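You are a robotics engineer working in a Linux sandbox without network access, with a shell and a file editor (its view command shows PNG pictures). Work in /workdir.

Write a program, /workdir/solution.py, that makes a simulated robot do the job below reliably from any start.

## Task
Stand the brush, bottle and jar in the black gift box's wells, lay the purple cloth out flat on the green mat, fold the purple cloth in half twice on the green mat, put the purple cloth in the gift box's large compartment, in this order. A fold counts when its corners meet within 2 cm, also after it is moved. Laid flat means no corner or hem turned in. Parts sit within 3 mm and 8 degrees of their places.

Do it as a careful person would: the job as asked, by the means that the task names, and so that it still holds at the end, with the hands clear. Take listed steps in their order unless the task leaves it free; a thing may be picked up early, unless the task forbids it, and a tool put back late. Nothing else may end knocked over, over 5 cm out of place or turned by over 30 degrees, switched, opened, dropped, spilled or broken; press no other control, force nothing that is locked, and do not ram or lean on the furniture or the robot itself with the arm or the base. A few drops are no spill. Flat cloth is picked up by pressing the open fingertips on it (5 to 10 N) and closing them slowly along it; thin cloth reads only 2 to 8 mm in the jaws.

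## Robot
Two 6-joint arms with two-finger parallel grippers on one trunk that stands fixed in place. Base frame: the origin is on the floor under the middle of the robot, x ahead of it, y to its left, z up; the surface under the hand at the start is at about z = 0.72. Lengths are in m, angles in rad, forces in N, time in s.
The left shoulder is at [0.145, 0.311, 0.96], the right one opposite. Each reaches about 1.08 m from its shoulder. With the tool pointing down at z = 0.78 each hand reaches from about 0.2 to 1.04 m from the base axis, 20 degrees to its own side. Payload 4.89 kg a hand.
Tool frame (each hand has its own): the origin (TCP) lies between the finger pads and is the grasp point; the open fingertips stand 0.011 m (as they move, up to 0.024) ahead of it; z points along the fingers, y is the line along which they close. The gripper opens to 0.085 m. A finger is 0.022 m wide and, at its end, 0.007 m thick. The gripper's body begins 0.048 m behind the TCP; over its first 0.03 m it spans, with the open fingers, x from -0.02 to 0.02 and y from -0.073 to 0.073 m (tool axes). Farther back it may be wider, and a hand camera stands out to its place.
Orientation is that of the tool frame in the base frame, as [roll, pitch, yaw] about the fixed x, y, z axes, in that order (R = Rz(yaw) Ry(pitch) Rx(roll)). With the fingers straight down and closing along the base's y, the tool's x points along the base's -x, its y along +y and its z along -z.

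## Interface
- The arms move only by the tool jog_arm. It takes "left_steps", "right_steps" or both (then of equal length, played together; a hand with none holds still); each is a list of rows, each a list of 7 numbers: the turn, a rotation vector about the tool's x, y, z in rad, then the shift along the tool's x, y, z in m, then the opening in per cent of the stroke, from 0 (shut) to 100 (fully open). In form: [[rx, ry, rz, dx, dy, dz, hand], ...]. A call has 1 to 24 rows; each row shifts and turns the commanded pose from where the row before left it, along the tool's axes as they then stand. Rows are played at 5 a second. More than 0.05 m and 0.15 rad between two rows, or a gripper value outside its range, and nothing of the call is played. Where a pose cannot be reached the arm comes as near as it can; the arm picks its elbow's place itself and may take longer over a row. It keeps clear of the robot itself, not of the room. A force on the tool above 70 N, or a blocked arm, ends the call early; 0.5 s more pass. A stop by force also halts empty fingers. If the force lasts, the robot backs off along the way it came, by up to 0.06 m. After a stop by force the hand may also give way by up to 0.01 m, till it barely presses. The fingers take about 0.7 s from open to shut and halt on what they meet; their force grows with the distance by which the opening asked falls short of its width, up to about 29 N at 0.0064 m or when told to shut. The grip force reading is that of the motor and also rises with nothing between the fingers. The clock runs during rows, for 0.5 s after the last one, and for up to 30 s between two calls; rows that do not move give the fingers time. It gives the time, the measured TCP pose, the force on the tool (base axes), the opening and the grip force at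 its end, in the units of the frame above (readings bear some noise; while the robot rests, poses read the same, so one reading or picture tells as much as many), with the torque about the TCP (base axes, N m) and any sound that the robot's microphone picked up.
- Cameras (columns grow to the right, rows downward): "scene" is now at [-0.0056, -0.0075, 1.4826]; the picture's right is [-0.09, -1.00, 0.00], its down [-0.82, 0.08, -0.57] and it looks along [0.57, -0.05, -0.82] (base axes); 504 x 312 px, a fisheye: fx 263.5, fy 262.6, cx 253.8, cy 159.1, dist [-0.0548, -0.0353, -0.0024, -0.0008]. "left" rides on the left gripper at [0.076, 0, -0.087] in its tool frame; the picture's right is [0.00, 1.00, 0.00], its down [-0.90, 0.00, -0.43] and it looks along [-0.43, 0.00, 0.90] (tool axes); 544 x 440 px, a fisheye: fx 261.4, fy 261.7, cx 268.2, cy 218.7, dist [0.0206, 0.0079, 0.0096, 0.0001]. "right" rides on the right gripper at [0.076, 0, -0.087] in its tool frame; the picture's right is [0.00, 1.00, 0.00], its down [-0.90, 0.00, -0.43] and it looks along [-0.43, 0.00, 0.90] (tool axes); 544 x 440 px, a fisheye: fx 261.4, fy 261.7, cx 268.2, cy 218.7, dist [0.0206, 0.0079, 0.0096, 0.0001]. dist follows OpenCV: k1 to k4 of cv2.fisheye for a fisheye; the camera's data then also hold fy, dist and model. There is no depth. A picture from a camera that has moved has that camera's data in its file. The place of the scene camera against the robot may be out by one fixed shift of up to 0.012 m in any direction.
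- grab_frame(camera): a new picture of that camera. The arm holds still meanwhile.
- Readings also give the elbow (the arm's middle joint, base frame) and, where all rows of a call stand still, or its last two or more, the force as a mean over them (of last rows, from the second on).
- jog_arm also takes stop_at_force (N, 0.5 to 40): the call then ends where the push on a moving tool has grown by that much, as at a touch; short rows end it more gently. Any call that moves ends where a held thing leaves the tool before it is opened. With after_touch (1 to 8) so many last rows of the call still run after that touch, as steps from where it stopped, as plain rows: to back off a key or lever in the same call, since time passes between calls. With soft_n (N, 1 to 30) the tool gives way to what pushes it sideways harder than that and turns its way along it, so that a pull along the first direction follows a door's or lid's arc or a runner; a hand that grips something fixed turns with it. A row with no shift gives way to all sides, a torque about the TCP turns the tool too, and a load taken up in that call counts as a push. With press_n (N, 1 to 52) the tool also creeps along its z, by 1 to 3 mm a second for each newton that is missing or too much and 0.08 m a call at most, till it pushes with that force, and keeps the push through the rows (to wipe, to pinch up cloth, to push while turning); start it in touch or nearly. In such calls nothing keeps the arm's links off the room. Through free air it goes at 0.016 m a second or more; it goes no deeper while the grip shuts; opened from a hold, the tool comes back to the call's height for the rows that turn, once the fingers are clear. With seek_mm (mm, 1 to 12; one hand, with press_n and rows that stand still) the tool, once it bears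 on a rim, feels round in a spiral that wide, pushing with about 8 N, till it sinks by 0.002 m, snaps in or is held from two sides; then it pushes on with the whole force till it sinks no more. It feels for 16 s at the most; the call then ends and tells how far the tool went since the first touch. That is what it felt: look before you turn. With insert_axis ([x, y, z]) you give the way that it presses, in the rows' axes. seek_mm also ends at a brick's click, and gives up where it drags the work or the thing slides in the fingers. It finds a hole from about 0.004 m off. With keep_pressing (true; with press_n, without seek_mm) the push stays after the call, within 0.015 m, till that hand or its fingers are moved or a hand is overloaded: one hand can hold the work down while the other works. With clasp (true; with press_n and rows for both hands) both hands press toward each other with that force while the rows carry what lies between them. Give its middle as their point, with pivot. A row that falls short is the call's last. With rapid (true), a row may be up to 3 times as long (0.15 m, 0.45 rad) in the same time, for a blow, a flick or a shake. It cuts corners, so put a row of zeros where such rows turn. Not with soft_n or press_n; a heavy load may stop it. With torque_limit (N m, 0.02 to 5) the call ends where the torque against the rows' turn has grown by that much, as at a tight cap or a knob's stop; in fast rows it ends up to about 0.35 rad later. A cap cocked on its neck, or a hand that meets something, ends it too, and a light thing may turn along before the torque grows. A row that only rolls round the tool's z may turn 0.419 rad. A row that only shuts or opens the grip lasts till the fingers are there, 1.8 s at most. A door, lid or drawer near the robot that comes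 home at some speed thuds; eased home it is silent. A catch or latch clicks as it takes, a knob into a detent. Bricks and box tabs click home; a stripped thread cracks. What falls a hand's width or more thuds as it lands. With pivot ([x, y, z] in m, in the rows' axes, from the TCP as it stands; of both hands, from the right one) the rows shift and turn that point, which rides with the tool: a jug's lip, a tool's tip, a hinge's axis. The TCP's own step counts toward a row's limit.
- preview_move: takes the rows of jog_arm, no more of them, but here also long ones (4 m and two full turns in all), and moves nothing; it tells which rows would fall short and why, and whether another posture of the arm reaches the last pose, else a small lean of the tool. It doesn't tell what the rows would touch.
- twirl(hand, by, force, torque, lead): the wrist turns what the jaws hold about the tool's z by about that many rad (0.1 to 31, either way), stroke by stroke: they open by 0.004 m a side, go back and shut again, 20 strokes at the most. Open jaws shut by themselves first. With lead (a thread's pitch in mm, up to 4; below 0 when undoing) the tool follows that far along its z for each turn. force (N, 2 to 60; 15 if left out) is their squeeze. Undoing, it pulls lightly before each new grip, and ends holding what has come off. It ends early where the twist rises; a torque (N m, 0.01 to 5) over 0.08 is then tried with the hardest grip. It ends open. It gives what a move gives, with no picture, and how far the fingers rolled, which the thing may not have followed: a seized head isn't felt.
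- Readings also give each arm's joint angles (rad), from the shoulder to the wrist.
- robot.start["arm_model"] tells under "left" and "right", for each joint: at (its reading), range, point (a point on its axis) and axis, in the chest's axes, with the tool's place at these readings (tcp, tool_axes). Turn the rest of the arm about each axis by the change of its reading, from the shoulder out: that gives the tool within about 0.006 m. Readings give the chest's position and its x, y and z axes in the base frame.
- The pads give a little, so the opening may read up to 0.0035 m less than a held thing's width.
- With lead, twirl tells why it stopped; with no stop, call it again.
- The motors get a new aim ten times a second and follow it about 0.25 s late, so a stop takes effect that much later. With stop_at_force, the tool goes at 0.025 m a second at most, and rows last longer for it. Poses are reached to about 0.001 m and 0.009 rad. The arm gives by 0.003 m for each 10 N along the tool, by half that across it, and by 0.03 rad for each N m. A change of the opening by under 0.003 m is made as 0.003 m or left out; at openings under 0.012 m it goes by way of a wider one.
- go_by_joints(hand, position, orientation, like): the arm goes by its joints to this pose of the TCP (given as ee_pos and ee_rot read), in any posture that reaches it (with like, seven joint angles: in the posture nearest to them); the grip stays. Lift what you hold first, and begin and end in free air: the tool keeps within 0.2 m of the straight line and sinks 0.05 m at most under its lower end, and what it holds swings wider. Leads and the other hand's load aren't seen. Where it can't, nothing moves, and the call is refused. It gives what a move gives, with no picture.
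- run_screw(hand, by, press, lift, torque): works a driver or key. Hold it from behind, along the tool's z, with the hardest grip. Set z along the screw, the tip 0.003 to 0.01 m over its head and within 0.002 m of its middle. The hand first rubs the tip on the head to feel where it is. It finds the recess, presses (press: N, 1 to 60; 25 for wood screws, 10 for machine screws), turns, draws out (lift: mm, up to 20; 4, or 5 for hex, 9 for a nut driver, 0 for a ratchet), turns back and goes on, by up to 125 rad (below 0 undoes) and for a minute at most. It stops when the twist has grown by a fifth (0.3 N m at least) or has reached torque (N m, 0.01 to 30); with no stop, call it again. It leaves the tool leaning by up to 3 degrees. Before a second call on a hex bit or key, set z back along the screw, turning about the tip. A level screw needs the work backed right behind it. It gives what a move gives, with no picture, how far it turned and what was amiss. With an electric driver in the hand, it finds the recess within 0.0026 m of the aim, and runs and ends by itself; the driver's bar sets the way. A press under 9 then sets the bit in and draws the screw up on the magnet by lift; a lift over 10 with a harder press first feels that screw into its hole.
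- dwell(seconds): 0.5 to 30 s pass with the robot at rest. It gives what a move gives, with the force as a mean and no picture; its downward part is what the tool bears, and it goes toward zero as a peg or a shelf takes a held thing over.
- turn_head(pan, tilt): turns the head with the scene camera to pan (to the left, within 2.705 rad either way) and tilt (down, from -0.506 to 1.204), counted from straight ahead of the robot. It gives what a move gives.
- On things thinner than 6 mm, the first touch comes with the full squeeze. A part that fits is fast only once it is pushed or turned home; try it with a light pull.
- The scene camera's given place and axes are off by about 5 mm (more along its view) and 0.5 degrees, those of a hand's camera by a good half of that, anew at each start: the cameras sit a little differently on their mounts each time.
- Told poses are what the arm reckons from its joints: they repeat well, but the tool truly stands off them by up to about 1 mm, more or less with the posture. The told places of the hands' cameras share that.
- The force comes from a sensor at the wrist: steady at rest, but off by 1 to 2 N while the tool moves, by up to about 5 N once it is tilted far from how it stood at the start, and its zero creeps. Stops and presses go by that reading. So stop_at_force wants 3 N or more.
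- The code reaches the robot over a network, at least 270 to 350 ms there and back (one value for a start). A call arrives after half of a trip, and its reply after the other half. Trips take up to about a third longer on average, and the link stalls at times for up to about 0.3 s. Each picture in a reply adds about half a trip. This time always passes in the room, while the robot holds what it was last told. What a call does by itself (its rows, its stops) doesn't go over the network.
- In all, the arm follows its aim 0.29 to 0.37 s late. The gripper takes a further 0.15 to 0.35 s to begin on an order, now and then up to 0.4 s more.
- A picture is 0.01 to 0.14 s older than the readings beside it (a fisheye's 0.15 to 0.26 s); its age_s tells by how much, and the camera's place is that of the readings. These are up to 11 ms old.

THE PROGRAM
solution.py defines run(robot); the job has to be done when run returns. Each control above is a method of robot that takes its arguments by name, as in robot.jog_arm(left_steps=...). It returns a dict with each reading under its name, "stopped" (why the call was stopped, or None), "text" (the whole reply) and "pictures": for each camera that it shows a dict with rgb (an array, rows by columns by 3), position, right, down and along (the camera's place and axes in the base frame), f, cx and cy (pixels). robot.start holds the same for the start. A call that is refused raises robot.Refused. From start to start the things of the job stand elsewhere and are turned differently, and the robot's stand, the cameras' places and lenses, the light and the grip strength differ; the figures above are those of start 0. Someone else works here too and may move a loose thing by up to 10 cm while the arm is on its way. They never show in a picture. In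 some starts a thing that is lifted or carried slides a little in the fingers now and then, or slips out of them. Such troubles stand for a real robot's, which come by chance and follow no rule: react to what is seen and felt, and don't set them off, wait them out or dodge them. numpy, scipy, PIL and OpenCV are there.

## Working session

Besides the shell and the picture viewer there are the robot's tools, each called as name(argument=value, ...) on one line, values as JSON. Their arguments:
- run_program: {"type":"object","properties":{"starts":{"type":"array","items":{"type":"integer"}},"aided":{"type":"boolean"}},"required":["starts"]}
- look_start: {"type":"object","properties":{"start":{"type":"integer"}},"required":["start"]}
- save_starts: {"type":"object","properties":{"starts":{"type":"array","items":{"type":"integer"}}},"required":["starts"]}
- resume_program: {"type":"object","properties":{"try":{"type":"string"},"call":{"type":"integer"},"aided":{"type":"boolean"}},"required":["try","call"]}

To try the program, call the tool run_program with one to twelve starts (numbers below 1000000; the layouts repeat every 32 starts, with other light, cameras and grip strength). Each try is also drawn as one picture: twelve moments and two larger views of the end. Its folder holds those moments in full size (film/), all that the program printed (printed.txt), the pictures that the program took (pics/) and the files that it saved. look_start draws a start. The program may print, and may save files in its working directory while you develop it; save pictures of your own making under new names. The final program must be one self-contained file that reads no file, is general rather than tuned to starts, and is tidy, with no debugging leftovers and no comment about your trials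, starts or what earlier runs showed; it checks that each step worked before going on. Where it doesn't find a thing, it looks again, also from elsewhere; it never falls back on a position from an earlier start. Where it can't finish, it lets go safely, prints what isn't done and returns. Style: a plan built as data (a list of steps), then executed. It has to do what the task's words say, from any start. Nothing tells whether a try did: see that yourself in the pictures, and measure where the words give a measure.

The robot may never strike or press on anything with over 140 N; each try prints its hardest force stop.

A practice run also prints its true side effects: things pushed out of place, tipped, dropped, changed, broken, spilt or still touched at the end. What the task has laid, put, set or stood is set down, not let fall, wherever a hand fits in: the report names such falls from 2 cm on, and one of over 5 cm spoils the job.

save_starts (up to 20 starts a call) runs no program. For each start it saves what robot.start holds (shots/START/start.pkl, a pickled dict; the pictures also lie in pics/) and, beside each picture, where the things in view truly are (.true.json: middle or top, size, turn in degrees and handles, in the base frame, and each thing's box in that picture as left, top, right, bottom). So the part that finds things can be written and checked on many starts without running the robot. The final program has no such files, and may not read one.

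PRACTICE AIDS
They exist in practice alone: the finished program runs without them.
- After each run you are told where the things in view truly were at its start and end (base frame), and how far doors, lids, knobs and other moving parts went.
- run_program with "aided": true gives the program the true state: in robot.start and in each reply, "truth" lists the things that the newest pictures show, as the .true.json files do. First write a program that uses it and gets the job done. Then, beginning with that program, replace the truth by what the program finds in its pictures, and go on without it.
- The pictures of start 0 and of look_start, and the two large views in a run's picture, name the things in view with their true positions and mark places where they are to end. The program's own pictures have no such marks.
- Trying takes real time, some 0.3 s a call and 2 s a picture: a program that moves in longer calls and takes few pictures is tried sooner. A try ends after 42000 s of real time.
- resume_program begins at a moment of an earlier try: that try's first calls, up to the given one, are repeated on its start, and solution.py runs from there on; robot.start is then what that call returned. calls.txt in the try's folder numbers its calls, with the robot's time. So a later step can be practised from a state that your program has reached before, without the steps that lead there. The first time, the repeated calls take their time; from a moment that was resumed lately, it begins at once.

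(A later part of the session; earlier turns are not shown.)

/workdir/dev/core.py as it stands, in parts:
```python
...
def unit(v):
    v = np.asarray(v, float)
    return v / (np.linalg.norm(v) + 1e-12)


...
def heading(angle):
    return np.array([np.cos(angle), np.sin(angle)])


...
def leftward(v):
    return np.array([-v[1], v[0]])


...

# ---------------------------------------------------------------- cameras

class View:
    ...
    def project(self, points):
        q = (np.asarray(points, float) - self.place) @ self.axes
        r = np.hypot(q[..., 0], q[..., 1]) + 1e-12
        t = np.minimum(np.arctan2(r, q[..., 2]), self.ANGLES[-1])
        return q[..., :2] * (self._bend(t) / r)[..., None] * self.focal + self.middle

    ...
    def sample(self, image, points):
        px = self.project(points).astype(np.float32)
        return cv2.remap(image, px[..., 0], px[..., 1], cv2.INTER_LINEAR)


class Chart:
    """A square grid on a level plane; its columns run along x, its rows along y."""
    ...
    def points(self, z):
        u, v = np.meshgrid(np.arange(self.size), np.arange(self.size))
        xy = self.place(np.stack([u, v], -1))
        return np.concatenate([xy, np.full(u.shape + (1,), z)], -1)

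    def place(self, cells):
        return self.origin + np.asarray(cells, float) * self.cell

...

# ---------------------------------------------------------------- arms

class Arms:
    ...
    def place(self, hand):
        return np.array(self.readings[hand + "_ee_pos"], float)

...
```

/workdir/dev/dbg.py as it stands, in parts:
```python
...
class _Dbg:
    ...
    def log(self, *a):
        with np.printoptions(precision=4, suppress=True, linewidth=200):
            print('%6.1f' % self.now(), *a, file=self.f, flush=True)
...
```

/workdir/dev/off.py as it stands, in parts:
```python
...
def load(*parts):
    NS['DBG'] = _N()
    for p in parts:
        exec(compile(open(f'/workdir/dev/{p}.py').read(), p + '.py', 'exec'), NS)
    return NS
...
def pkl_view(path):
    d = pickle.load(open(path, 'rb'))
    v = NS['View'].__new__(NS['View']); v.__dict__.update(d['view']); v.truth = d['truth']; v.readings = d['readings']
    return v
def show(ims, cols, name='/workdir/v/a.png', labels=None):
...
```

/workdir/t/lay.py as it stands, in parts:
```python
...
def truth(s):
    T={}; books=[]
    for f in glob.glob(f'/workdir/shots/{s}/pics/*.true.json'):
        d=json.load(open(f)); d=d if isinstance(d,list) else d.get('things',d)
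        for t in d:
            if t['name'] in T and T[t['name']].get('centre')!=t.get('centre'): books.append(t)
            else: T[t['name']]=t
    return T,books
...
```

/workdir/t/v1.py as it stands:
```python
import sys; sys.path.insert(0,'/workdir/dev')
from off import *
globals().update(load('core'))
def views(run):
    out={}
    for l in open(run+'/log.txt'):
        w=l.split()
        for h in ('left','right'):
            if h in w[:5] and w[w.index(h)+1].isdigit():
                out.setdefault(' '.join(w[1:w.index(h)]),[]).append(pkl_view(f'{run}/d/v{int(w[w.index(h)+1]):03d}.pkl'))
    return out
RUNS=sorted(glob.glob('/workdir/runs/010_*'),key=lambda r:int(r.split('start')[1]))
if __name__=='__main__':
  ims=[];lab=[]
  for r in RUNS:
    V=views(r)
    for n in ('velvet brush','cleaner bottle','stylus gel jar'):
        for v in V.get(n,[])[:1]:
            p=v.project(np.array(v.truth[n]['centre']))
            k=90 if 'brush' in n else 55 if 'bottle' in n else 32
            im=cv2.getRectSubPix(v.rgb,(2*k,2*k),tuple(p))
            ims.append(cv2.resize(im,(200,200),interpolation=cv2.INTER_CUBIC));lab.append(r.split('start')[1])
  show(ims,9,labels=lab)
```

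View /workdir/v/a.png

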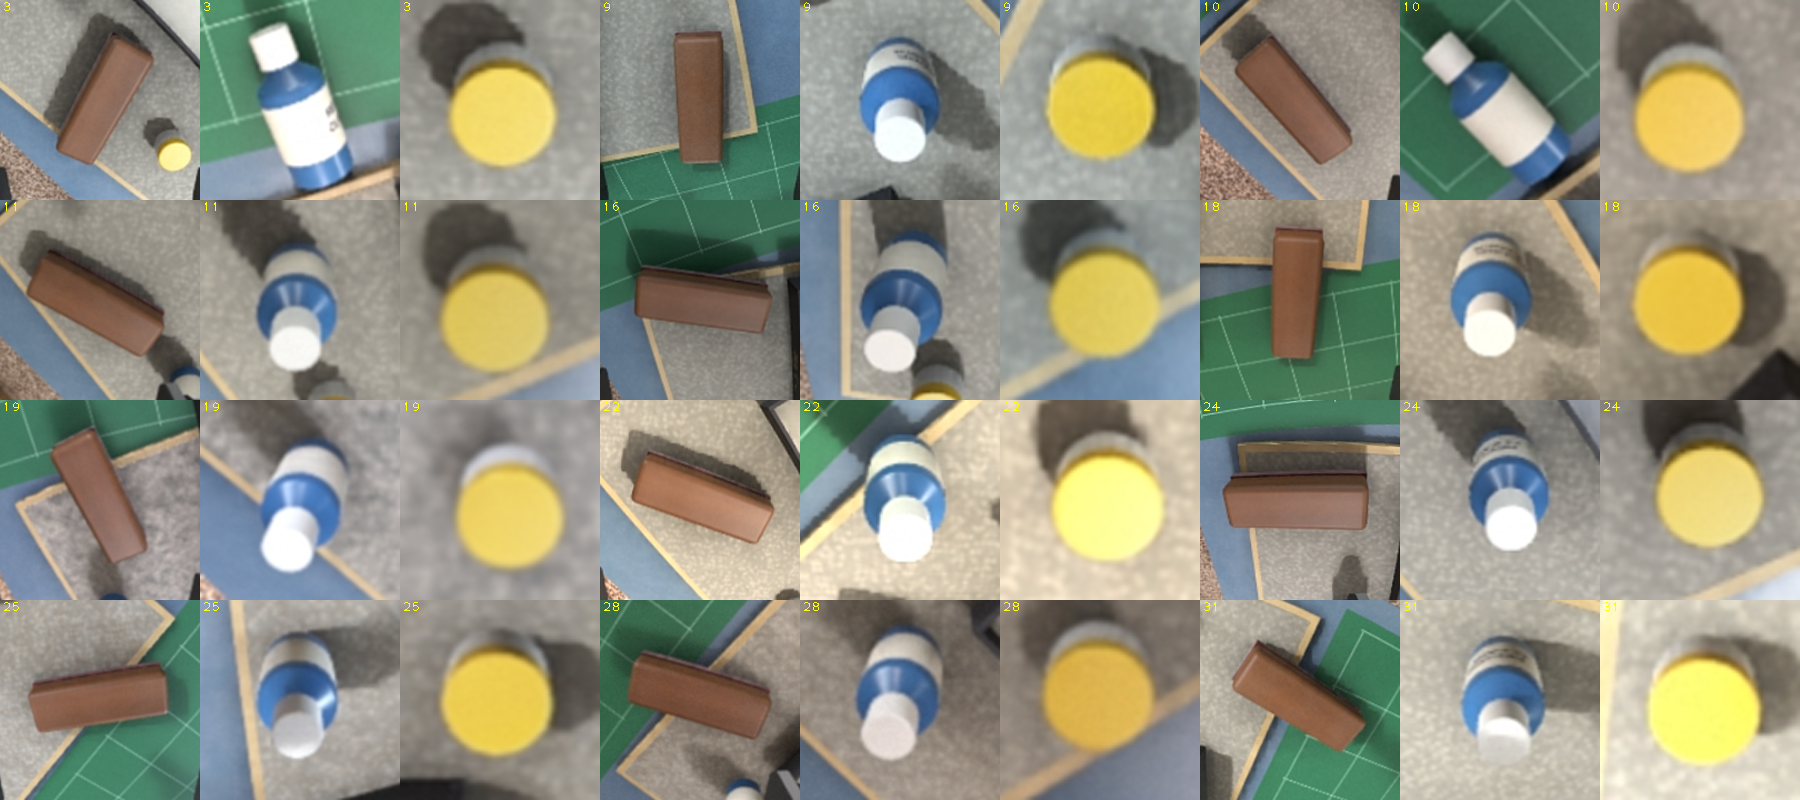

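```bash
cd /workdir; cat > t/col.py <<'EOF'
import sys; sys.path.insert(0,'/workdir/t')
from v1 import *
# colour statistics in log-chroma
def lc(rgb):
    r,g,b=np.log(rgb.astype(float)+6).T
    return np.array([r-g,b-g,(r+g+b)/3])
rows={}
for r in RUNS:
    V=views(r); s=r.split('start')[1]
    sc=pkl_view(r+'/d/v003.pkl')
    for cam,v in (('hand',V['over'][0]),('scene',sc)):
        T=V['over'][0].truth; b=T['black gift box']; c=np.array(b['centre'][:2]); U=heading(np.radians(b['yaw'])); W=leftward(U)
        m=np.array(T['green mat']['top']); m[:2]+=0.12*unit(c-m[:2])
        pts={'mat':m,'cream':np.append(c-0.045*U,0.732),'insert':np.append(c+0.065*U+0.02*W,0.743),'table':np.array([0.45,m[1],0.72]) if m[0]>0.7 else np.array([0.75,m[1],0.72]) if s!='31' else np.array([0.8,0.25,0.72])}
        for n in ('purple cloth','orange t-shirt'):
            if n in T and cam=='scene': pts[n]=np.array(T[n]['centre'])
        for n,p in pts.items():
            px=v.project(p)
            if 20<px[0]<v.rgb.shape[1]-20 and 5<px[1]<(240 if cam=='hand' else 300):
                rows.setdefault((cam,n),[]).append(lc(np.median(cv2.getRectSubPix(v.rgb,(5,5),tuple(px)).reshape(-1,3),0)))
    for n,dz in (('velvet brush',0.015),('stylus gel jar',0.012),('cleaner bottle',0.038),('cleaner bottle',0.016)):
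        for v in V.get(n,[]):
            t=v.truth[n]
            if t['tilt']>30: continue
            p=np.array(t['centre'])+[0,0,dz]
            if dz==0.016: p[:2]+=0.013*unit(leftward(v.place[:2]-p[:2]))
            rows.setdefault(('hand',n+str(dz)),[]).append(lc(np.median(cv2.getRectSubPix(v.rgb,(3,3),tuple(v.project(p))).reshape(-1,3),0)))
for k,x in rows.items():
    x=np.array(x); print(k,len(x),'r-g',x[:,0].min().round(2),x[:,0].max().round(2),'b-g',x[:,1].min().round(2),x[:,1].max().round(2),'L',x[:,2].min().round(2),x[:,2].max().round(2))
EOF
python t/col.py
cat > t/prof.py <<'EOF'
import sys; sys.path.insert(0,'/workdir/t')
from v1 import *
ims=[]
for s in (3,10):
    V=views(f'/workdir/runs/010_start{s}')['cleaner bottle']
    for v in V:
        t=v.truth['cleaner bottle']; print(t) if v is V[0] else 0
        ch=Chart(t['centre'],0.05,0.00033)
        im=v.sample(v.rgb,ch.points(0.736)).copy()
        for k in range(11): cv2.line(im,(0,int(k*0.01/0.00033)),(12,int(k*0.01/0.00033)),(255,0,0),1)
        ims.append(im)
show(ims,6)
EOF
python t/prof.py
```

```text
('hand', 'mat') 10 r-g -0.68 -0.41 b-g -0.33 -0.18 L 4.45 4.76
('hand', 'cream') 12 r-g -0.05 0.08 b-g -0.12 -0.01 L 5.36 5.55
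('hand', 'insert') 12 r-g -0.08 0.03 b-g -0.03 0.08 L 5.08 5.41
('hand', 'table') 10 r-g -0.26 -0.1 b-g 0.1 0.21 L 4.55 5.0
('scene', 'mat') 12 r-g -0.77 -0.5 b-g -0.33 -0.24 L 4.11 4.48
('scene', 'cream') 12 r-g -0.04 0.07 b-g -0.11 -0.01 L 5.06 5.43
('scene', 'insert') 12 r-g -0.09 0.04 b-g -0.03 0.08 L 4.74 5.26
('scene', 'table') 12 r-g -0.26 -0.1 b-g 0.09 0.22 L 4.47 4.82
('scene', 'purple cloth') 12 r-g -0.04 0.27 b-g 0.16 0.57 L 3.89 4.51
('scene', 'orange t-shirt') 12 r-g 0.47 0.59 b-g -0.51 -0.32 L 3.93 4.61
('hand', 'velvet brush0.015') 36 r-g 0.24 0.41 b-g -0.37 -0.11 L 4.4 4.92
('hand', 'stylus gel jar0.012') 36 r-g 0.0 0.22 b-g -1.1 -0.43 L 4.98 5.42
('hand', 'cleaner bottle0.038') 30 r-g -0.03 0.05 b-g -0.05 0.01 L 5.26 5.56
('hand', 'cleaner bottle0.016') 30 r-g -0.59 0.02 b-g -0.04 0.44 L 4.42 5.26
{'name': 'cleaner bottle', 'centre': [0.876, -0.115, 0.736], 'size': [0.032, 0.032, 0.076], 'yaw': 7.0, 'tilt': 90, 'foot_top_z': [0.717, 0.754]}
{'name': 'cleaner bottle', 'centre': [0.899, -0.031, 0.736], 'size': [0.032, 0.032, 0.076], 'yaw': -2.0, 'tilt': 90, 'foot_top_z': [0.713, 0.758]}
(303, 1818, 3)
```

View /workdir/v/a.png

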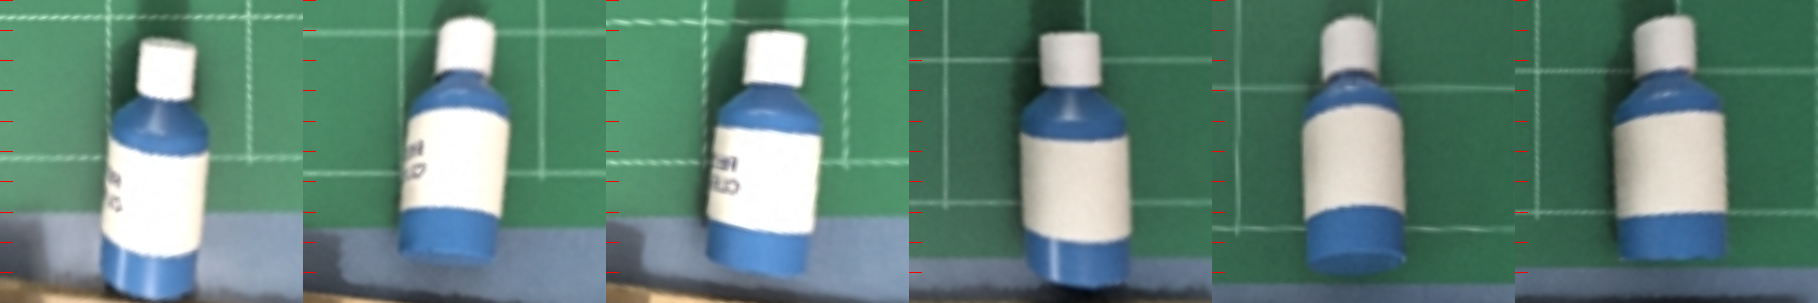

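```bash
cd /workdir; python - <<'EOF'
import re
s=open('dev/core.py').read()
a=s.index('# ---------------------------------------------------------------- cameras'); b=s.index('# ---------------------------------------------------------------- arms')
open('dev/old_core.py','w').write(s)
open('dev/arms.py','w').write('\n'+s[b:])
head='''import copy
from collections import namedtuple

import cv2
import numpy as np
from scipy import ndimage, optimize
from scipy.spatial.transform import Rotation

HANDS = ("left", "right")
OTHER = {"left": "right", "right": "left"}
TABLE = 0.72
UP = np.array([0.0, 0.0, 1.0])


class Trouble(Exception):
    """A step did not work out and has to be taken up again."""


# ---------------------------------------------------------------- geometry

def unit(v):
    v = np.asarray(v, float)
    return v / (np.linalg.norm(v) + 1e-12)


def length(v):
    return float(np.linalg.norm(v))


def wrap(angle, period=2 * np.pi):
    return (angle + period / 2) % period - period / 2


def heading(angle):
    return np.array([np.cos(angle), np.sin(angle)])


def bearing(v):
    return float(np.arctan2(v[1], v[0]))


def leftward(v):
    return np.array([-v[1], v[0]])


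def turned(vector):
    return Rotation.from_rotvec(vector).as_matrix()


def at_height(xy, z):
    xy = np.asarray(xy, float)
    return np.concatenate([xy, np.full(xy.shape[:-1] + (1,), z)], -1)


class Frame:
    """A place with three axes."""

    def __init__(self, place, axes):
        self.place, self.axes = np.asarray(place, float), np.asarray(axes, float)

    def __call__(self, points):
        return np.asarray(points, float) @ self.axes.T + self.place

    def __mul__(self, other):
        return Frame(self(other.place), self.axes @ other.axes)

    def inverse(self):
        return Frame(-self.place @ self.axes, self.axes.T)

    def nudged(self, change):
        """Shifted by the first three numbers and turned by the last three, in the base's axes."""
        return Frame(self.place + change[:3], turned(change[3:]) @ self.axes)

    def tilt(self):
        return float(np.arccos(np.clip(self.axes[2, 2], -1, 1)))


def pose(xy, z, yaw=0.0, lean=(0.0, 0.0)):
    """A hand's pose: its place, the way its camera faces, and the way its fingers lean off plumb."""
    return np.array([xy[0], xy[1], z, yaw, lean[0], lean[1]], float)


def shifted(q, xy=(0.0, 0.0), z=0.0, yaw=0.0):
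    return q + pose(xy, z, yaw)


def frame_of(q):
    return Frame(q[:3], turned([q[5], -q[4], 0.0]) @ turned(UP * q[3]) @ np.diag([-1.0, 1.0, -1.0]))


def pose_of(frame):
    along = frame.axes[:, 2]
    lean = unit(along[:2]) * np.arccos(np.clip(-along[2], -1, 1))
    plumb = turned([-lean[1], lean[0], 0.0]) @ frame.axes
    return pose(frame.place, frame.place[2], bearing(-plumb[:2, 0]), lean)


def refine(misfit, start, steps, rounds, scale=np.inf):
    """Gauss-Newton on misfit(x), which counts less and less beyond `scale`."""
    x = np.array(start, float)
    for _ in range(rounds):
        now = misfit(x)
        slopes = np.stack([misfit(x + step) - now for step in np.diag(steps)], 1)
        weights = 1 / np.sqrt(1 + (now / scale) ** 2)
        change = np.linalg.lstsq(slopes * weights[:, None], -now * weights, rcond=1e-4)[0]
        x += change / max(1.0, np.abs(change).max() / 12) * steps
        if np.abs(change).max() < 0.1:
            break
    return x


# ---------------------------------------------------------------- cameras

class View:
    """One fisheye picture with its camera's place."""

    ANGLES = np.linspace(0.0, 1.35, 1400)

    def __init__(self, picture, opening=None):
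        self.rgb = np.ascontiguousarray(picture["rgb"])
        self.place = np.array(picture["position"], float)
        self.axes = np.array([picture["right"], picture["down"], picture["along"]], float).T
        self.focal = np.array([picture["f"], picture.get("fy", picture["f"])], float)
        self.middle = np.array([picture["cx"], picture["cy"]], float)
        self.dist = np.array(picture.get("dist", np.zeros(4)), float)
        self.opening = opening

    def remounted(self, error):
        """The same view from a camera that sits off by `error` (shift and turn in its own axes)."""
        view = copy.copy(self)
        view.place, view.axes = self.place + self.axes @ error[:3], self.axes @ turned(error[3:])
        return view

    def _bend(self, t):
        k, s = self.dist, t * t
        return t * (1 + s * (k[0] + s * (k[1] + s * (k[2] + s * k[3]))))

    def project(self, points):
        q = (np.asarray(points, float) - self.place) @ self.axes
        r = np.hypot(q[..., 0], q[..., 1]) + 1e-12
        t = np.minimum(np.arctan2(r, q[..., 2]), self.ANGLES[-1])
        return q[..., :2] * (self._bend(t) / r)[..., None] * self.focal + self.middle

    def cast(self, points, z):
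        """Where the points appear on the level z."""
        rays = np.asarray(points, float) - self.place
        return (self.place + rays * ((z - self.place[2]) / np.minimum(rays[..., 2:], -1e-3)))[..., :2]

    def sample(self, image, points):
        px = self.project(points).astype(np.float32)
        return cv2.remap(image, px[..., 0], px[..., 1], cv2.INTER_LINEAR)

    def tints(self):
        """The logarithms of red over green, of blue over green, and of the brightness."""
        red, green, blue = np.log(cv2.GaussianBlur(self.rgb.astype(np.float32), (0, 0), 0.7) + 6).transpose(2, 0, 1)
        return red - green, blue - green, (red + green + blue) / 3

    def shows(self, points):
        """Which of the points lie in the picture, and not behind the camera's own gripper."""
        rows, columns = self.rgb.shape[:2]
        px = self.project(points)
        across, down = np.moveaxis((px - self.middle) / self.focal, -1, 0)
        seen = (px > 1).all(-1) & (px < (columns - 2, rows - 2)).all(-1) & (np.hypot(across, down) < 1.03)
        if self.opening is not None:
            across, gap = np.abs(across), self.opening / 0.27
            seen &= (down < 0.05 + 0.7 * self.opening) | (across < gap - 0.02) & (down < 0.52) \\
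                | (across > gap + 0.14 + 1.2 * np.maximum(down - 0.1, 0)) & (down < 0.3)
        return seen


class Chart:
    """A square grid on a level; its columns run along x, its rows along y."""

    def __init__(self, centre, half, cell, z=TABLE):
        self.cell, self.z = cell, z
        self.size = int(round(2 * half / cell))
        self.origin = np.asarray(centre[:2], float) - half
        self.points = at_height(self.place(np.stack(np.meshgrid(*[np.arange(self.size)] * 2), -1)), z)

    def place(self, cells):
        return self.origin + np.asarray(cells, float) * self.cell

    def cells(self, xy):
        return (np.asarray(xy, float) - self.origin) / self.cell

    def patches(self, mask):
        """The outlines of the mask's patches with their areas, largest first."""
        outlines = cv2.findContours(mask.astype(np.uint8), cv2.RETR_EXTERNAL, cv2.CHAIN_APPROX_NONE)[0]
        found = [(self.place(outline[:, 0]), cv2.contourArea(outline) * self.cell ** 2) for outline in outlines]
        return sorted(found, key=lambda patch: -patch[1])


def rectangle_round(points):
    """The corners of the least rectangle round the points, anticlockwise."""
    corners = cv2.boxPoints(cv2.minAreaRect((points * 1000).astype(np.float32))).astype(float) / 1000
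    return corners if leftward(corners[1] - corners[0]) @ (corners[2] - corners[1]) > 0 else corners[::-1]

'''
open('dev/core.py','w').write(head)
EOF
cat > dev/things.py <<'EOF'

# ---------------------------------------------------------------- seeing the mat

def greenness(view):
    red, blue, _ = view.tints()
    return np.minimum(-red - 0.2, -blue - 0.06)


def mat_corners(views):
    """The mat's corners as the views show them together, or None."""
    chart = Chart((0.6, 0.0), 0.9, 0.004)
    green = np.any([view.shows(chart.points) & (view.sample(greenness(view), chart.points) > 0) for view in views], 0)
    for outline, area in chart.patches(ndimage.binary_opening(ndimage.binary_closing(green), iterations=3))[:1]:
        corners = rectangle_round(outline)
        sides = np.linalg.norm(corners - np.roll(corners, 1, 0), axis=1)
        if area > 0.11 and 0.37 < sides.min() and sides.max() < 0.5:
            return corners
    return None


def mount_error(views, centre):
    """How a hand's camera sits off its told place: what makes the mat's lines fall together in its views."""
    points = Chart(centre, 0.2, 0.002).points
    on_mat = np.array([view.shows(points) & ndimage.binary_erosion(
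        ndimage.binary_closing(view.sample(greenness(view), points) > 0, iterations=2), iterations=5) for view in views])
    used = on_mat & (on_mat.sum(0) > 1)
    error = np.zeros(6)
    for blur in (0.005, 0.002, 0.001):
        lines = []
        for view in views:
            light, width = view.tints()[2], blur * view.focal[0] / (view.place[2] - TABLE)
            ridges = cv2.morphologyEx(light, cv2.MORPH_TOPHAT, np.ones((5, 5), np.uint8))
            lines.append(cv2.GaussianBlur(ridges, (0, 0), width))

        def misfit(x):
            layers = np.array([view.remounted(x).sample(image, points) for view, image in zip(views, lines)])
            layers /= (layers * used).sum((1, 2), keepdims=True) / (used.sum((1, 2), keepdims=True) + 1e-9) + 1e-9
            spread = (layers - (layers * used).sum(0) / np.maximum(used.sum(0), 1))[used]
            return np.concatenate([spread, x[:3] / 0.002, x[3:] / 0.004])
        error = refine(misfit, error, np.repeat([0.15 * blur, 0.5 * blur], 3), 6)
    return error


# ---------------------------------------------------------------- seeing the gift box

# The box's frame lies under its middle; x runs toward the insert with the wells.
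BOX = np.array([0.29, 0.2, 0.03])
BOX_WALL, BOX_FLOOR, INSERT_TOP = 0.003, 0.004, 0.015
COMPARTMENT = np.array([-0.045, 0.0, BOX_FLOOR])
LONG_WELL, WIDE_WELL, NARROW_WELL = (0.097, 0.034), (0.0755, -0.0605), (0.122, -0.0605)


def ring(radius, count=24):
    return radius * heading(np.arange(count) * 2 * np.pi / count).T


def oblong(size, spacing):
    """Points along an oblong's sides, and the outward way at each."""
    points, ways = [], []
    for way in np.array([(1, 0), (0, 1), (-1, 0), (0, -1)]):
        reach = abs(leftward(way) @ size) / 2 - spacing / 2
        for along in np.linspace(-reach, reach, int(2 * reach / spacing) + 1):
            points.append(way * np.asarray(size) / 2 + along * leftward(way))
            ways.append(way)
    return np.array(points), np.array(ways, float)


def box_edges():
    """Points on the box's sharp edges, and the way to the dark side of each."""
    outer, inner = oblong(BOX[:2], 0.008), oblong(BOX[:2] - 2 * BOX_WALL, 0.008)
    slot = oblong((0.0365, 0.1025), 0.004)
    edges = [(outer[0], BOX[2], -outer[1]), (inner[0], BOX[2], inner[1]), (slot[0] + LONG_WELL, INSERT_TOP, -slot[1]),
             (ring(0.0172) + WIDE_WELL, INSERT_TOP, -ring(1)), (ring(0.0152) + NARROW_WELL, INSERT_TOP, -ring(1))]
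    return np.vstack([at_height(xy, z) for xy, z, _ in edges]), np.vstack([at_height(way, 0) for *_, way in edges])


def box_roughly(view, near, half):
    """Where a dark rim round a pale compartment and a grey insert fits best, and how well."""
    chart = Chart(near, half + 0.19, 0.005, TABLE + 0.027)
    light = np.where(view.shows(chart.points), view.sample(view.tints()[2], chart.points), np.nan)
    light = np.nan_to_num(light, nan=np.nanmedian(light) if np.isfinite(light).any() else 0.0).astype(np.float32)
    light = cv2.GaussianBlur(light, (0, 0), 1.0)
    around = Chart((0, 0), 0.1875, chart.cell).points[..., :2] + chart.cell / 2
    best = (-1.0, None)
    for yaw in np.radians(np.arange(0, 360, 4)):
        u, v = around @ heading(yaw), around @ leftward(heading(yaw))
        beyond = np.maximum(np.abs(u) - BOX[0] / 2, np.abs(v) - BOX[1] / 2)
        pattern = np.select([beyond > 0.004, beyond > -0.01, u > 0.05], [0.0, -1.0, 0.3], 0.75).astype(np.float32)
        match = cv2.matchTemplate(light, cv2.GaussianBlur(pattern, (0, 0), 1.0), cv2.TM_CCOEFF_NORMED)
        _, score, _, cell = cv2.minMaxLoc(match)
        if score > best[0]:
            centre = chart.place(np.add(cell, len(pattern) // 2))
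            best = (score, Frame(at_height(centre, TABLE + 0.008), turned(UP * yaw)))
    return best


def box_closely(views, guess, play=(0.012, 0.006, 0.003, 0.0015)):
    """The box's frame fitted to its edges in the views, and the share of the edges that were found."""
    points, ways = box_edges()
    lights = [view.tints()[2] for view in views]
    stiffness = np.array([0, 0, 1, 0.2, 0.2, 0]) * (0.3 if len(views) > 1 else 30)
    change = np.zeros(6)
    for reach in play:
        box, found, looked_for = guess.nudged(change), [], 0
        offsets = np.linspace(-reach, reach, 41)
        for view, light in zip(views, lights):
            dark = ways @ box.axes.T
            sight = view.place - box(points)
            facing = ((sight * dark).sum(1) > 0.12 * sight[:, 2]) & view.shows(box(points))
            if not facing.any():
                continue
            across = box(points[facing])[:, None] + dark[facing][:, None] * offsets[:, None]
            step = 0.0007 * dark[facing][:, None]
            drop = np.exp(view.sample(light, across - step)) - np.exp(view.sample(light, across + step))
            best = (drop * (1 - 0.5 * (offsets / reach) ** 2)).argmax(1)
            rows = np.arange(len(best))
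            clear = (drop[rows, best] > 6) & (best > 0) & (best < len(offsets) - 1)
            found.append((view, points[facing][clear], dark[facing][clear], across[rows, best][clear]))
            looked_for += facing.sum()
        if sum(len(each[1]) for each in found) < 25:
            return guess, 0.0

        def misfit(x):
            model = guess.nudged(x)
            return np.concatenate([((view.cast(model(own), seen[:, 2:]) - seen[:, :2]) * dark[:, :2]).sum(1)
                                   for view, own, dark, seen in found] + [x * stiffness])
        change = refine(misfit, change, np.repeat([0.001, 0.01], 3), 6, reach / 5)
    return guess.nudged(change), float((np.abs(misfit(change)[:-6]) < 0.0008).sum() / looked_for)


# ---------------------------------------------------------------- seeing the parts

# A part is a stack of convex pieces on its foot; `coloured` marks those that show its tell-tale colour.
Piece = namedtuple("Piece", "points coloured")
Part = namedtuple("Part", "name pieces colour faintest width height round well")


def turned_piece(profile, coloured):
    return Piece(np.vstack([at_height(ring(radius), z) for z, radius in profile]), coloured)


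def block_piece(profile, size, coloured):
    corners = np.array([(1, 1), (-1, 1), (-1, -1), (1, -1)])
    return Piece(np.vstack([at_height(corners * (np.divide(size, 2) - inset), z)
                            for z, slim in profile for inset in (slim + np.array([(0, 0.002), (0.002, 0)]))]), coloured)


BRUSH = Part("brush", [block_piece([(0, 0), (0.008, 0)], (0.034, 0.1), True),
                       block_piece([(0.008, 0), (0.027, 0), (0.03, 0.003)], (0.034, 0.1), True)],
             lambda red, blue, light: np.minimum(red, 3 * (0.12 - blue)), 0.19, 0.034, 0.03, False, LONG_WELL)
BOTTLE = Part("bottle", [turned_piece([(0, 0.016), (0.012, 0.016)], True),
                         turned_piece([(0.012, 0.0162), (0.045, 0.0162)], False),
                         turned_piece([(0.045, 0.016), (0.051, 0.016), (0.06, 0.008)], True),
                         turned_piece([(0.06, 0.009), (0.076, 0.009)], False)],
              lambda red, blue, light: np.minimum(blue - red - 0.3, 3 * blue), 0.25, 0.032, 0.076, True, WIDE_WELL)
JAR = Part("jar", [turned_piece([(0, 0.0135), (0.017, 0.0135)], False),
                   turned_piece([(0.017, 0.014), (0.024, 0.014)], True)],
           lambda red, blue, light: np.minimum(-blue - 0.1, 3 * (0.42 - np.abs(red))) * (red > -0.15),
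           0.28, 0.028, 0.024, True, NARROW_WELL)


def drawn(part, frame, view, chart, sunk):
    """How much of each of the chart's cells the part's colour would cover in a view."""
    canvas = np.zeros((3 * chart.size,) * 2, np.uint8)
    eye = frame.inverse()(view.place)[2]
    for piece in sorted(part.pieces, key=lambda piece: -abs(piece.points[:, 2].mean() - eye)):
        points = np.maximum(piece.points, (-1, -1, sunk))
        cells = (chart.cells(view.cast(frame(points), chart.z)) * 3 + 1) * 16
        cv2.fillConvexPoly(canvas, cv2.convexHull(np.clip(cells, -2e4, 2e4).round().astype(np.int32)),
                           255 * piece.coloured, shift=4)
    return cv2.resize(canvas, (chart.size,) * 2, interpolation=cv2.INTER_AREA).astype(np.float32) / 255


def part_closely(part, views, guess, blurs=(4, 1.5, 0.8), sunk=0.0):
    """The part's frame fitted to its colour in the views, and how well the two overlap."""
    middle = guess(UP * part.height / 2)
    cell = np.mean([length(view.place - middle) / view.focal[0] for view in views])
    size = np.linalg.norm(np.vstack([piece.points for piece in part.pieces]) - UP * part.height / 2, axis=1).max()
    chart = Chart(middle, 1.25 * size + 14 * cell, cell, middle[2])
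    shown = np.array([view.shows(chart.points) for view in views])
    seen = np.array([view.sample(part.colour(*view.tints()), chart.points) for view in views]) * shown
    if (seen > part.faintest).sum() < 12:
        return guess, 0.0
    seen = np.clip((seen / np.percentile(seen[seen > part.faintest], 60) - 0.4) / 0.4, 0, 1)
    centred, foot = Frame(middle, guess.axes), Frame(-UP * part.height / 2, np.eye(3))
    stiffness = np.array([0, 0, 100, 6, 6, 0.5]) * (1 if len(views) > 1 else 20)

    def expected(x):
        return np.array([drawn(part, centred.nudged(x) * foot, view, chart, sunk) for view in views]) * shown

    change = np.zeros(6)
    for blur in blurs:
        def misfit(x):
            apart = [cv2.GaussianBlur(layer, (0, 0), blur).ravel() for layer in (expected(x) - seen).astype(np.float32)]
            return np.concatenate(apart + [x * stiffness])
        change = refine(misfit, change, np.repeat([1.0, 1 / size], 3) * cell * max(0.6, blur / 3), 6)
    model = expected(change)
    near = ndimage.maximum_filter(model, (1, 9, 9)) > 0
    overlap = np.minimum(model, seen).sum() / (np.maximum(model, seen * near).sum() + 12)
    return centred.nudged(change) * foot, float(overlap)


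def resting_frames(part, xy, way):
    """The ways the part may rest with its colour seen at xy and stretched along `way`."""
    foot = at_height(xy, TABLE + 0.006)
    if not part.round:
        return [Frame(foot, turned(UP * (way + np.pi / 2)))]
    frames = [Frame(foot, np.eye(3))]
    for yaw in np.arange(6) * np.pi / 3:
        axes = turned(UP * yaw) @ turned([0, np.pi / 2, 0])
        frames.append(Frame(foot + UP * part.width / 2 - axes[:, 2] * part.height * 0.6, axes))
    return frames


def spot_part(part, views, near, half):
    """The part's frame where it fits best within `half` of `near`, and how well it fits."""
    level = TABLE + 0.006 + 0.7 * part.height
    chart = Chart(near, half, max(0.001, half / 250), level)
    face = part.width * (part.width if part.round else 0.1)
    places, best = [], (None, 0.0)
    for view in views:
        mask = view.shows(chart.points) & (view.sample(part.colour(*view.tints()), chart.points) > part.faintest)
        for outline, area in chart.patches(ndimage.binary_opening(mask)):
            corners = rectangle_round(outline)
            long_side = max(corners[1] - corners[0], corners[2] - corners[1], key=length)
            centre = corners.mean(0)
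            if 0.15 * face < area < 2.6 * face and all(length(centre - other) > 0.012 for other, _ in places):
                places.append((centre, bearing(long_side)))
    for centre, way in sorted(places, key=lambda each: length(each[0] - near[:2]))[:8]:
        seeing = [view for view in views if view.shows(at_height(centre, level))]
        for guess in resting_frames(part, centre, way) if seeing else []:
            frame, overlap = part_closely(part, seeing, guess, (4, 1.5))
            if overlap > best[1] and -0.012 < frame(UP * part.height / 2)[2] - TABLE < 0.075:
                best = frame, overlap
            if best[1] > 0.75:
                return best
    return best
EOF
cat > t/v2.py <<'EOF'
import sys,time; sys.path.insert(0,'/workdir/t')
from v1 import *
globals().update(load('core','things'))
np.set_printoptions(precision=1,suppress=True,linewidth=200)
ERR={}
for r in RUNS:
    V=views(r); s=r.split('start')[1]
    sc=[pkl_view(r+f'/d/v00{i}.pkl') for i in (1,2,3)]
    T=V['over'][0].truth
    m=mat_corners(sc); sc_,b=box_roughly(sc[2],m.mean(0),0.55)
    tb=T['black gift box']
    print(s,'mat',(m.mean(0)-T['green mat']['top'][:2])*1000,np.linalg.norm(m-np.roll(m,1,0),axis=1)[:2]*1000,'box',round(sc_,2),(b.place[:2]-tb['centre'][:2])*1000,round(np.degrees(wrap(bearing(b.axes[:,0])-np.radians(tb['yaw']))),1),end=' ')
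    for h in HANDS:
        vs=[v for v in V['cal'] if v.cam==h]
        for v in vs: v.opening=0.085
        t=time.time(); e=mount_error(vs,np.array(vs[-1].readings[h+'_ee_pos'])); ERR[s,h]=e
        print(h,e*1000,round(time.time()-t,1),end=' ')
    print()
pickle.dump(ERR,open('/workdir/t/err.pkl','wb'))
EOF
python t/v2.py
```

```text
3 mat [16.  8.] [444. 424.] box 0.72 [13.  1.] -1.0 left [ 1.4  0.3 -4.   2.3 -7.   9.6] 2.5 right [ 0.7 -0.9  0.6  5.7  3.   0.6] 2.7 
9 mat [-2.  6.] [440. 420.] box 0.72 [-4. 15.] 0.0 left [ 1.4  1.3  6.4  4.  -8.2  7.8] 2.6 right [-0.2  1.3 -1.9  0.5  2.2  7.4] 2.5 
10 mat [10. 14.] [440. 420.] box 0.74 [5. 2.] -1.0 left [ 3.4 -1.9  2.9 -0.8  1.3  2.9] 2.2 right [-1.8  5.4 -2.9  4.6 -4.   8.7] 2.3 
11 mat [-16.  -2.] [432. 412.] box 0.83 [-16.  -7.] -2.0 left [  0.   -0.8  -1.5   2.8   4.2 -10. ] 2.3 right [-2.5 -0.7 -0.3  1.  -2.3  5.6] 2.3 
16 mat [-6. 22.] [432. 412.] box 0.75 [-9.  7.] -2.0 left [0.1 1.  3.3 1.  0.7 1.7] 2.2 right [-0.9  1.2 -4.1  1.3 -8.2 15.5] 2.6 
18 mat [-6.8 -5.3] [415.3 436.4] box 0.71 [-8.8  9.7] 2.0 left [ 2.9 -1.6  3.7 -4.2  0.4  2.4] 2.6 right [ 1.9  2.8  1.  -1.1  2.2  5.4] 2.6 
19 mat [-8. -4.] [440. 412.] box 0.71 [-13. -10.] 0.0 left [-2.7 -1.7 -5.  -3.9  0.9  2.1] 2.5 right [ 0.6  1.2  0.6 -3.2 -4.6  9.2] 2.6 
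22 mat [-18.  -6.] [432. 412.] box 0.73 [-21. -13.] 0.0 left [-0.6  1.8  5.1 -0.5 -7.8 13. ] 2.2 right [ 3.2  0.1  4.  -4.6  4.9 -2.9] 1.9 
24 mat [ 3.3 26.1] [423.6 441.7] box 0.64 [-6.7 18.1] 2.0 left [-3.2  3.7 -2.4 -4.4  4.9  3.5] 2.0 right [ 1.   0.5 -0.7  3.8  4.5  3.7] 2.1 
25 mat [-10.  10.] [440. 412.] box 0.72 [-17.  22.] 2.0 left [ 3.  -0.1  3.1  0.6 -7.9  2.5] 1.9 right [ 1.3  1.9  1.5 -0.6 -2.1  5.8] 2.5 
28 mat [-4. 14.] [436. 412.] box 0.75 [-8. 10.] -1.0 left [ 0.3  2.4  4.7 -3.5  1.8  0.4] 2.4 right [ 2.2  1.  -2.   2.9  6.6  1.9] 2.1 
31 mat [-5. 11.] [424.3 441.2] box 0.71 [-14.  14.] -2.0 left [ 2.3 -1.3 -2.5  4.5  0.5 -4. ] 2.7 right [-0.6  0.4  5.4 -1.5 -3.4 12.5] 2.7 
```

```bash
cd /workdir; cat > t/v3.py <<'EOF'
import sys,time; sys.path.insert(0,'/workdir/t')
from v1 import *
globals().update(load('core','things'))
np.set_printoptions(precision=1,suppress=True,linewidth=200,floatmode='fixed',sign=' ')
ERR=pickle.load(open('/workdir/t/err.pkl','rb'))
for r in RUNS:
    V=views(r); s=r.split('start')[1]
    for k in V:
        for v in V[k]: v.opening=0.085
        V[k]=[v.remounted(ERR[s,v.cam]) for v in V[k]]
    T=V['over'][0].truth; tb=T['black gift box']
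    def be(b): return np.append((b.place-tb['centre']+UP*0.015)*1000,[np.degrees(wrap(bearing(b.axes[:,0])-np.radians(tb['yaw']))),np.degrees(b.tilt())])
    sc,b=box_roughly(V['over'][0],np.array(tb['centre'][:2]),0.15)
    b1,q1=box_closely(V['box'],b)
    b2,q2=box_closely(V['box'][1:2],b1)
    print(f'{s:>2} box',round(sc,2),be(b1),round(q1,2),'single',(b2.place-b1.place)[:2]*1000,round(q2,2),end=' | ')
    for part,n in ((BRUSH,'velvet brush'),(BOTTLE,'cleaner bottle'),(JAR,'stylus gel jar')):
        t=V[n][0].truth[n]; t0=time.time()
        f,q=spot_part(part,V[n],np.array(t['centre'][:2]),0.14)
        if f is None: print('NONE',end=' | '); continue
        f,q=part_closely(part,V[n],f,(1.5,0.8))
        print((f(UP*part.height/2)-t['centre'])*1000,round(q,2),f"t{np.degrees(f.tilt()):.0f}/{t['tilt']}",'' if part.round else f"y{np.degrees(wrap(bearing(f.axes[:,0])-np.radians(t['yaw']),np.pi)):.1f}",f'{time.time()-t0:.0f}s',end=' | ')
    print()
EOF
python t/v3.py
```

```text
 3 box 0.72 [-1.6 -0.8 -1.5 -0.9  1.0] 0.82 single [-0.9 -0.1] 0.84 | [ 0.2  0.8 -3.7] 0.91 t3/0 y0.1 1s | [ 0.9  1.3 -3.0] 0.67 t96/90  6s | [-2.5  1.1 -1.0] 0.82 t21/0  0s | 
 9 box 0.75 [ 2.0 -0.6 -1.9 -0.3  0.9] 0.82 single [ 0.6 -0.1] 0.9 | [ 1.6  1.0 -6.4] 0.91 t6/0 y-0.3 1s | [ 1.6  0.8 -1.9] 0.6 t3/0  2s | [ 2.2  5.4 -0.7] 0.81 t37/0  0s | 
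10 box 0.78 [-0.7  3.1 -2.2 -0.3  0.6] 0.94 single [ 0.5 -0.2] 0.87 | [ 0.8  0.6 -4.1] 0.95 t6/0 y0.2 0s | [ 1.0  1.8 -1.9] 0.71 t96/90  5s | [-2.3  1.7 -0.8] 0.93 t16/0  0s | 
11 box 0.76 [ 1.9  1.4 -1.2  0.2  0.6] 0.87 single [ 0.1  0.4] 0.96 | [ 2.6 -0.7 -2.9] 0.95 t6/0 y0.3 1s | [ 3.3  3.2 -2.8] 0.52 t11/0  2s | [-0.9 -0.6 -1.4] 0.84 t16/0  0s | 
16 box 0.72 [-1.6 -1.4 -2.0 -0.1  1.2] 0.9 single [-0.2  0.1] 0.98 | [ 1.4  1.0 -4.5] 0.89 t6/0 y-0.5 0s | [ 2.8  3.6 -1.8] 0.6 t11/0  2s | [-4.4  0.5 -0.6] 0.85 t24/0  0s | 
18 box 0.73 [ 2.1  0.4 -1.5 -0.7  0.6] 0.88 single [-0.0 -0.1] 0.91 | [ 2.3  0.3 -5.7] 0.94 t9/7 y0.6 1s | [ 3.5  0.2 -3.4] 0.52 t6/0  2s | [ 2.0  3.9  0.7] 0.85 t29/0  0s | 
19 box 0.73 [-0.2 -1.7 -2.2 -0.1  1.1] 0.92 single [-0.1 -0.1] 1.0 | [ 0.7  2.0 -6.4] 0.92 t9/0 y-1.0 1s | [ 3.2  2.3 -1.9] 0.55 t11/0  2s | [-1.8  2.6 -1.3] 0.82 t25/0  0s | 
22 box 0.7 [-1.5 -1.0 -1.6 -1.3  0.9] 0.94 single [ 0.6  0.2] 0.95 | [ 0.9  0.6 -1.8] 0.92 t3/0 y-0.4 1s | [ 2.9  2.0 -2.7] 0.52 t8/0  2s | [ 7.0 -4.1 -0.9] 0.77 t52/0  0s | 
24 box 0.74 [-1.6 -0.3 -0.6  0.1  0.3] 0.91 single [-0.4  0.1] 0.94 | [ 1.9  0.1 -2.2] 0.89 t4/0 y0.1 1s | [ 0.5  2.4 -3.1] 0.57 t8/0  2s | [ 4.0 -5.9 -1.6] 0.78 t46/0  0s | 
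25 box 0.67 [-0.9 -2.6 -2.4 -0.1  1.2] 0.93 single [ 0.1 -0.5] 0.99 | [ 0.9 -0.6 -3.0] 0.91 t4/0 y0.5 1s | [ 0.5  0.0 -2.1] 0.54 t1/0  3s | [-0.7  3.6  0.6] 0.93 t24/0  0s | 
28 box 0.72 [-0.2 -2.5 -1.7 -0.0  0.9] 0.88 single [-0.1  0.0] 0.9 | [ 1.1 -0.8 -3.0] 0.93 t4/0 y0.7 1s | [ 2.9  2.1 -2.8] 0.52 t11/0  2s | [ 0.4  1.6  0.8] 0.95 t18/0  0s | 
31 box 0.73 [ 2.5  1.7 -0.6 -1.4  0.5] 0.86 single [ 0.2  0.2] 0.79 | [ 1.8  1.1 -5.6] 0.93 t9/8 y-0.8 1s | [ 2.9  1.8 -3.7] 0.52 t6/0  2s | [-1.6  4.5 -0.6] 0.83 t28/0  0s | 
```

```bash
cd /workdir; cat > t/v4.py <<'EOF'
import sys,time; sys.path.insert(0,'/workdir/t')
from v1 import *
globals().update(load('core','things'))
np.set_printoptions(precision=2,suppress=True,linewidth=200,floatmode='fixed',sign=' ')
ERR=pickle.load(open('/workdir/t/err.pkl','rb'))
points,ways=box_edges()
n_out=len(oblong(BOX[:2],0.008)[0]); n_in=len(oblong(BOX[:2]-2*BOX_WALL,0.008)[0]); n_s=len(points)-n_out-n_in-48
grp=np.repeat(np.arange(5),[n_out,n_in,n_s,24,24])
A=[];y=[];G=[]
for ri,r in enumerate(RUNS):
    V=views(r); s=r.split('start')[1]
    for k in V:
        for v in V[k]: v.opening=0.085
        V[k]=[v.remounted(ERR[s,v.cam]) for v in V[k]]
    tb=V['over'][0].truth['black gift box']
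    b0=Frame(np.array(tb['centre'])-UP*0.015,turned(UP*np.radians(tb['yaw'])))
    b,q=box_closely(V['box'],b0)
    for v in V['box']+V['over']:
        light=v.tints()[2]; dark=ways@b.axes.T; P=b(points); sight=v.place-P
        facing=((sight*dark).sum(1)>0.12*sight[:,2])&v.shows(P)
        offs=np.linspace(-0.003,0.003,61)
        across=P[:,None]+dark[:,None]*offs[:,None]; step=0.0007*dark[:,None]
        drop=np.exp(v.sample(light,across-step))-np.exp(v.sample(light,across+step))
        best=drop.argmax(1); rows=np.arange(len(best)); ok=facing&(drop[rows,best]>8)&(best>0)&(best<60)
        seen=v.cast(across[rows,best],b0(points)[:,2:]); d0=(ways@b0.axes.T)[:,:2]
        res=((seen-b0(points)[:,:2])*d0).sum(1)
        slope=-(sight[:,:2]*d0).sum(1)/sight[:,2]
        for i in np.flatnonzero(ok):
            a=np.zeros(36+16); g=grp[i]; w=ways[i,:2]
            a[3*ri:3*ri+3]=[*d0[i],leftward(points[i,:2])@w]
            if g<2:
                a[36+g]=1; a[38]=slope[i]
            else:
                a[39]=slope[i]; a[40+(g-2)*2:42+(g-2)*2]=w
                if g==2: a[46 if abs(w[0])>.5 else 47]=1
                else: a[45+g]=1
            A.append(a); y.append(res[i]); G.append(g)
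A=np.array(A);y=np.array(y);G=np.array(G);w=np.ones(len(y))
for it in range(10):
    x=np.linalg.lstsq(A*w[:,None],y*w,rcond=1e-6)[0]; e=y-A@x; w=1/np.sqrt(1+(e/0.0004)**2)
print('rim dark offsets',x[36:38]*1000,'rim dz',x[38]*1000,'insert dz',x[39]*1000,'centres',x[40:46]*1000,'inward offs slotU,slotV,wide,narrow',x[46:50]*1000)
print('rms',[np.median(np.abs(e[G==g]))*1000 for g in range(5)])
print(x[:36].reshape(-1,3).T*1000)
EOF
python t/v4.py
cat > t/v5.py <<'EOF'
import sys,time; sys.path.insert(0,'/workdir/t')
from v1 import *
globals().update(load('core','things'))
ERR=pickle.load(open('/workdir/t/err.pkl','rb'))
ims=[]
for s in ('9','22','25'):
    V=views('/workdir/runs/010_start'+s)
    for part,n in ((BRUSH,'velvet brush'),(BOTTLE,'cleaner bottle'),(JAR,'stylus gel jar')):
        v=V[n][0]; v.opening=0.085; v=v.remounted(ERR[s,v.cam]); t=v.truth[n]
        f=Frame(np.array(t['centre'])-UP*part.height/2,turned(UP*np.radians(t['yaw'])))
        half={'brush':.065,'bottle':.04,'jar':.025}[part.name]
        ch=Chart(t['centre'],half,half/130,t['centre'][2])
        im=v.sample(v.rgb,ch.points).copy(); sig=v.sample(part.colour(*v.tints()),ch.points)
        sig=np.clip((sig/np.percentile(sig[sig>part.faintest],60)-0.4)/0.4,0,1)
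        m=drawn(part,f,v,ch,0)
        ims+= [im,np.dstack([sig*255,m*255,m*0])]
show(ims,6)
EOF
python t/v5.py
```

```text
rim dark offsets [ 0.66 -0.03] rim dz -1.042993820864006 insert dz 1.4801291719947645 centres [-2.29 -0.29 -1.56  0.99 -2.71  0.87] inward offs slotU,slotV,wide,narrow [ 0.21  0.49 -0.02  0.17]
rms [np.float64(0.4250486648586045), np.float64(0.3392332522119656), np.float64(0.2569573964271523), np.float64(0.3340479965279993), np.float64(0.32971880187287267)]
[[ -1.87  -0.17  -0.64   1.49  -1.86   1.30  -0.85  -1.72  -0.42  -1.50  -0.58   1.91]
 [  0.99   0.06   1.27  -0.30   0.31  -0.97   0.31   0.75  -0.08  -0.48  -0.61  -0.15]
 [-16.18  -5.95  -5.23   3.02  -4.20 -11.76  -7.31 -25.64   1.61  -0.51  -3.97 -27.70]]
(780, 1560, 3)
```

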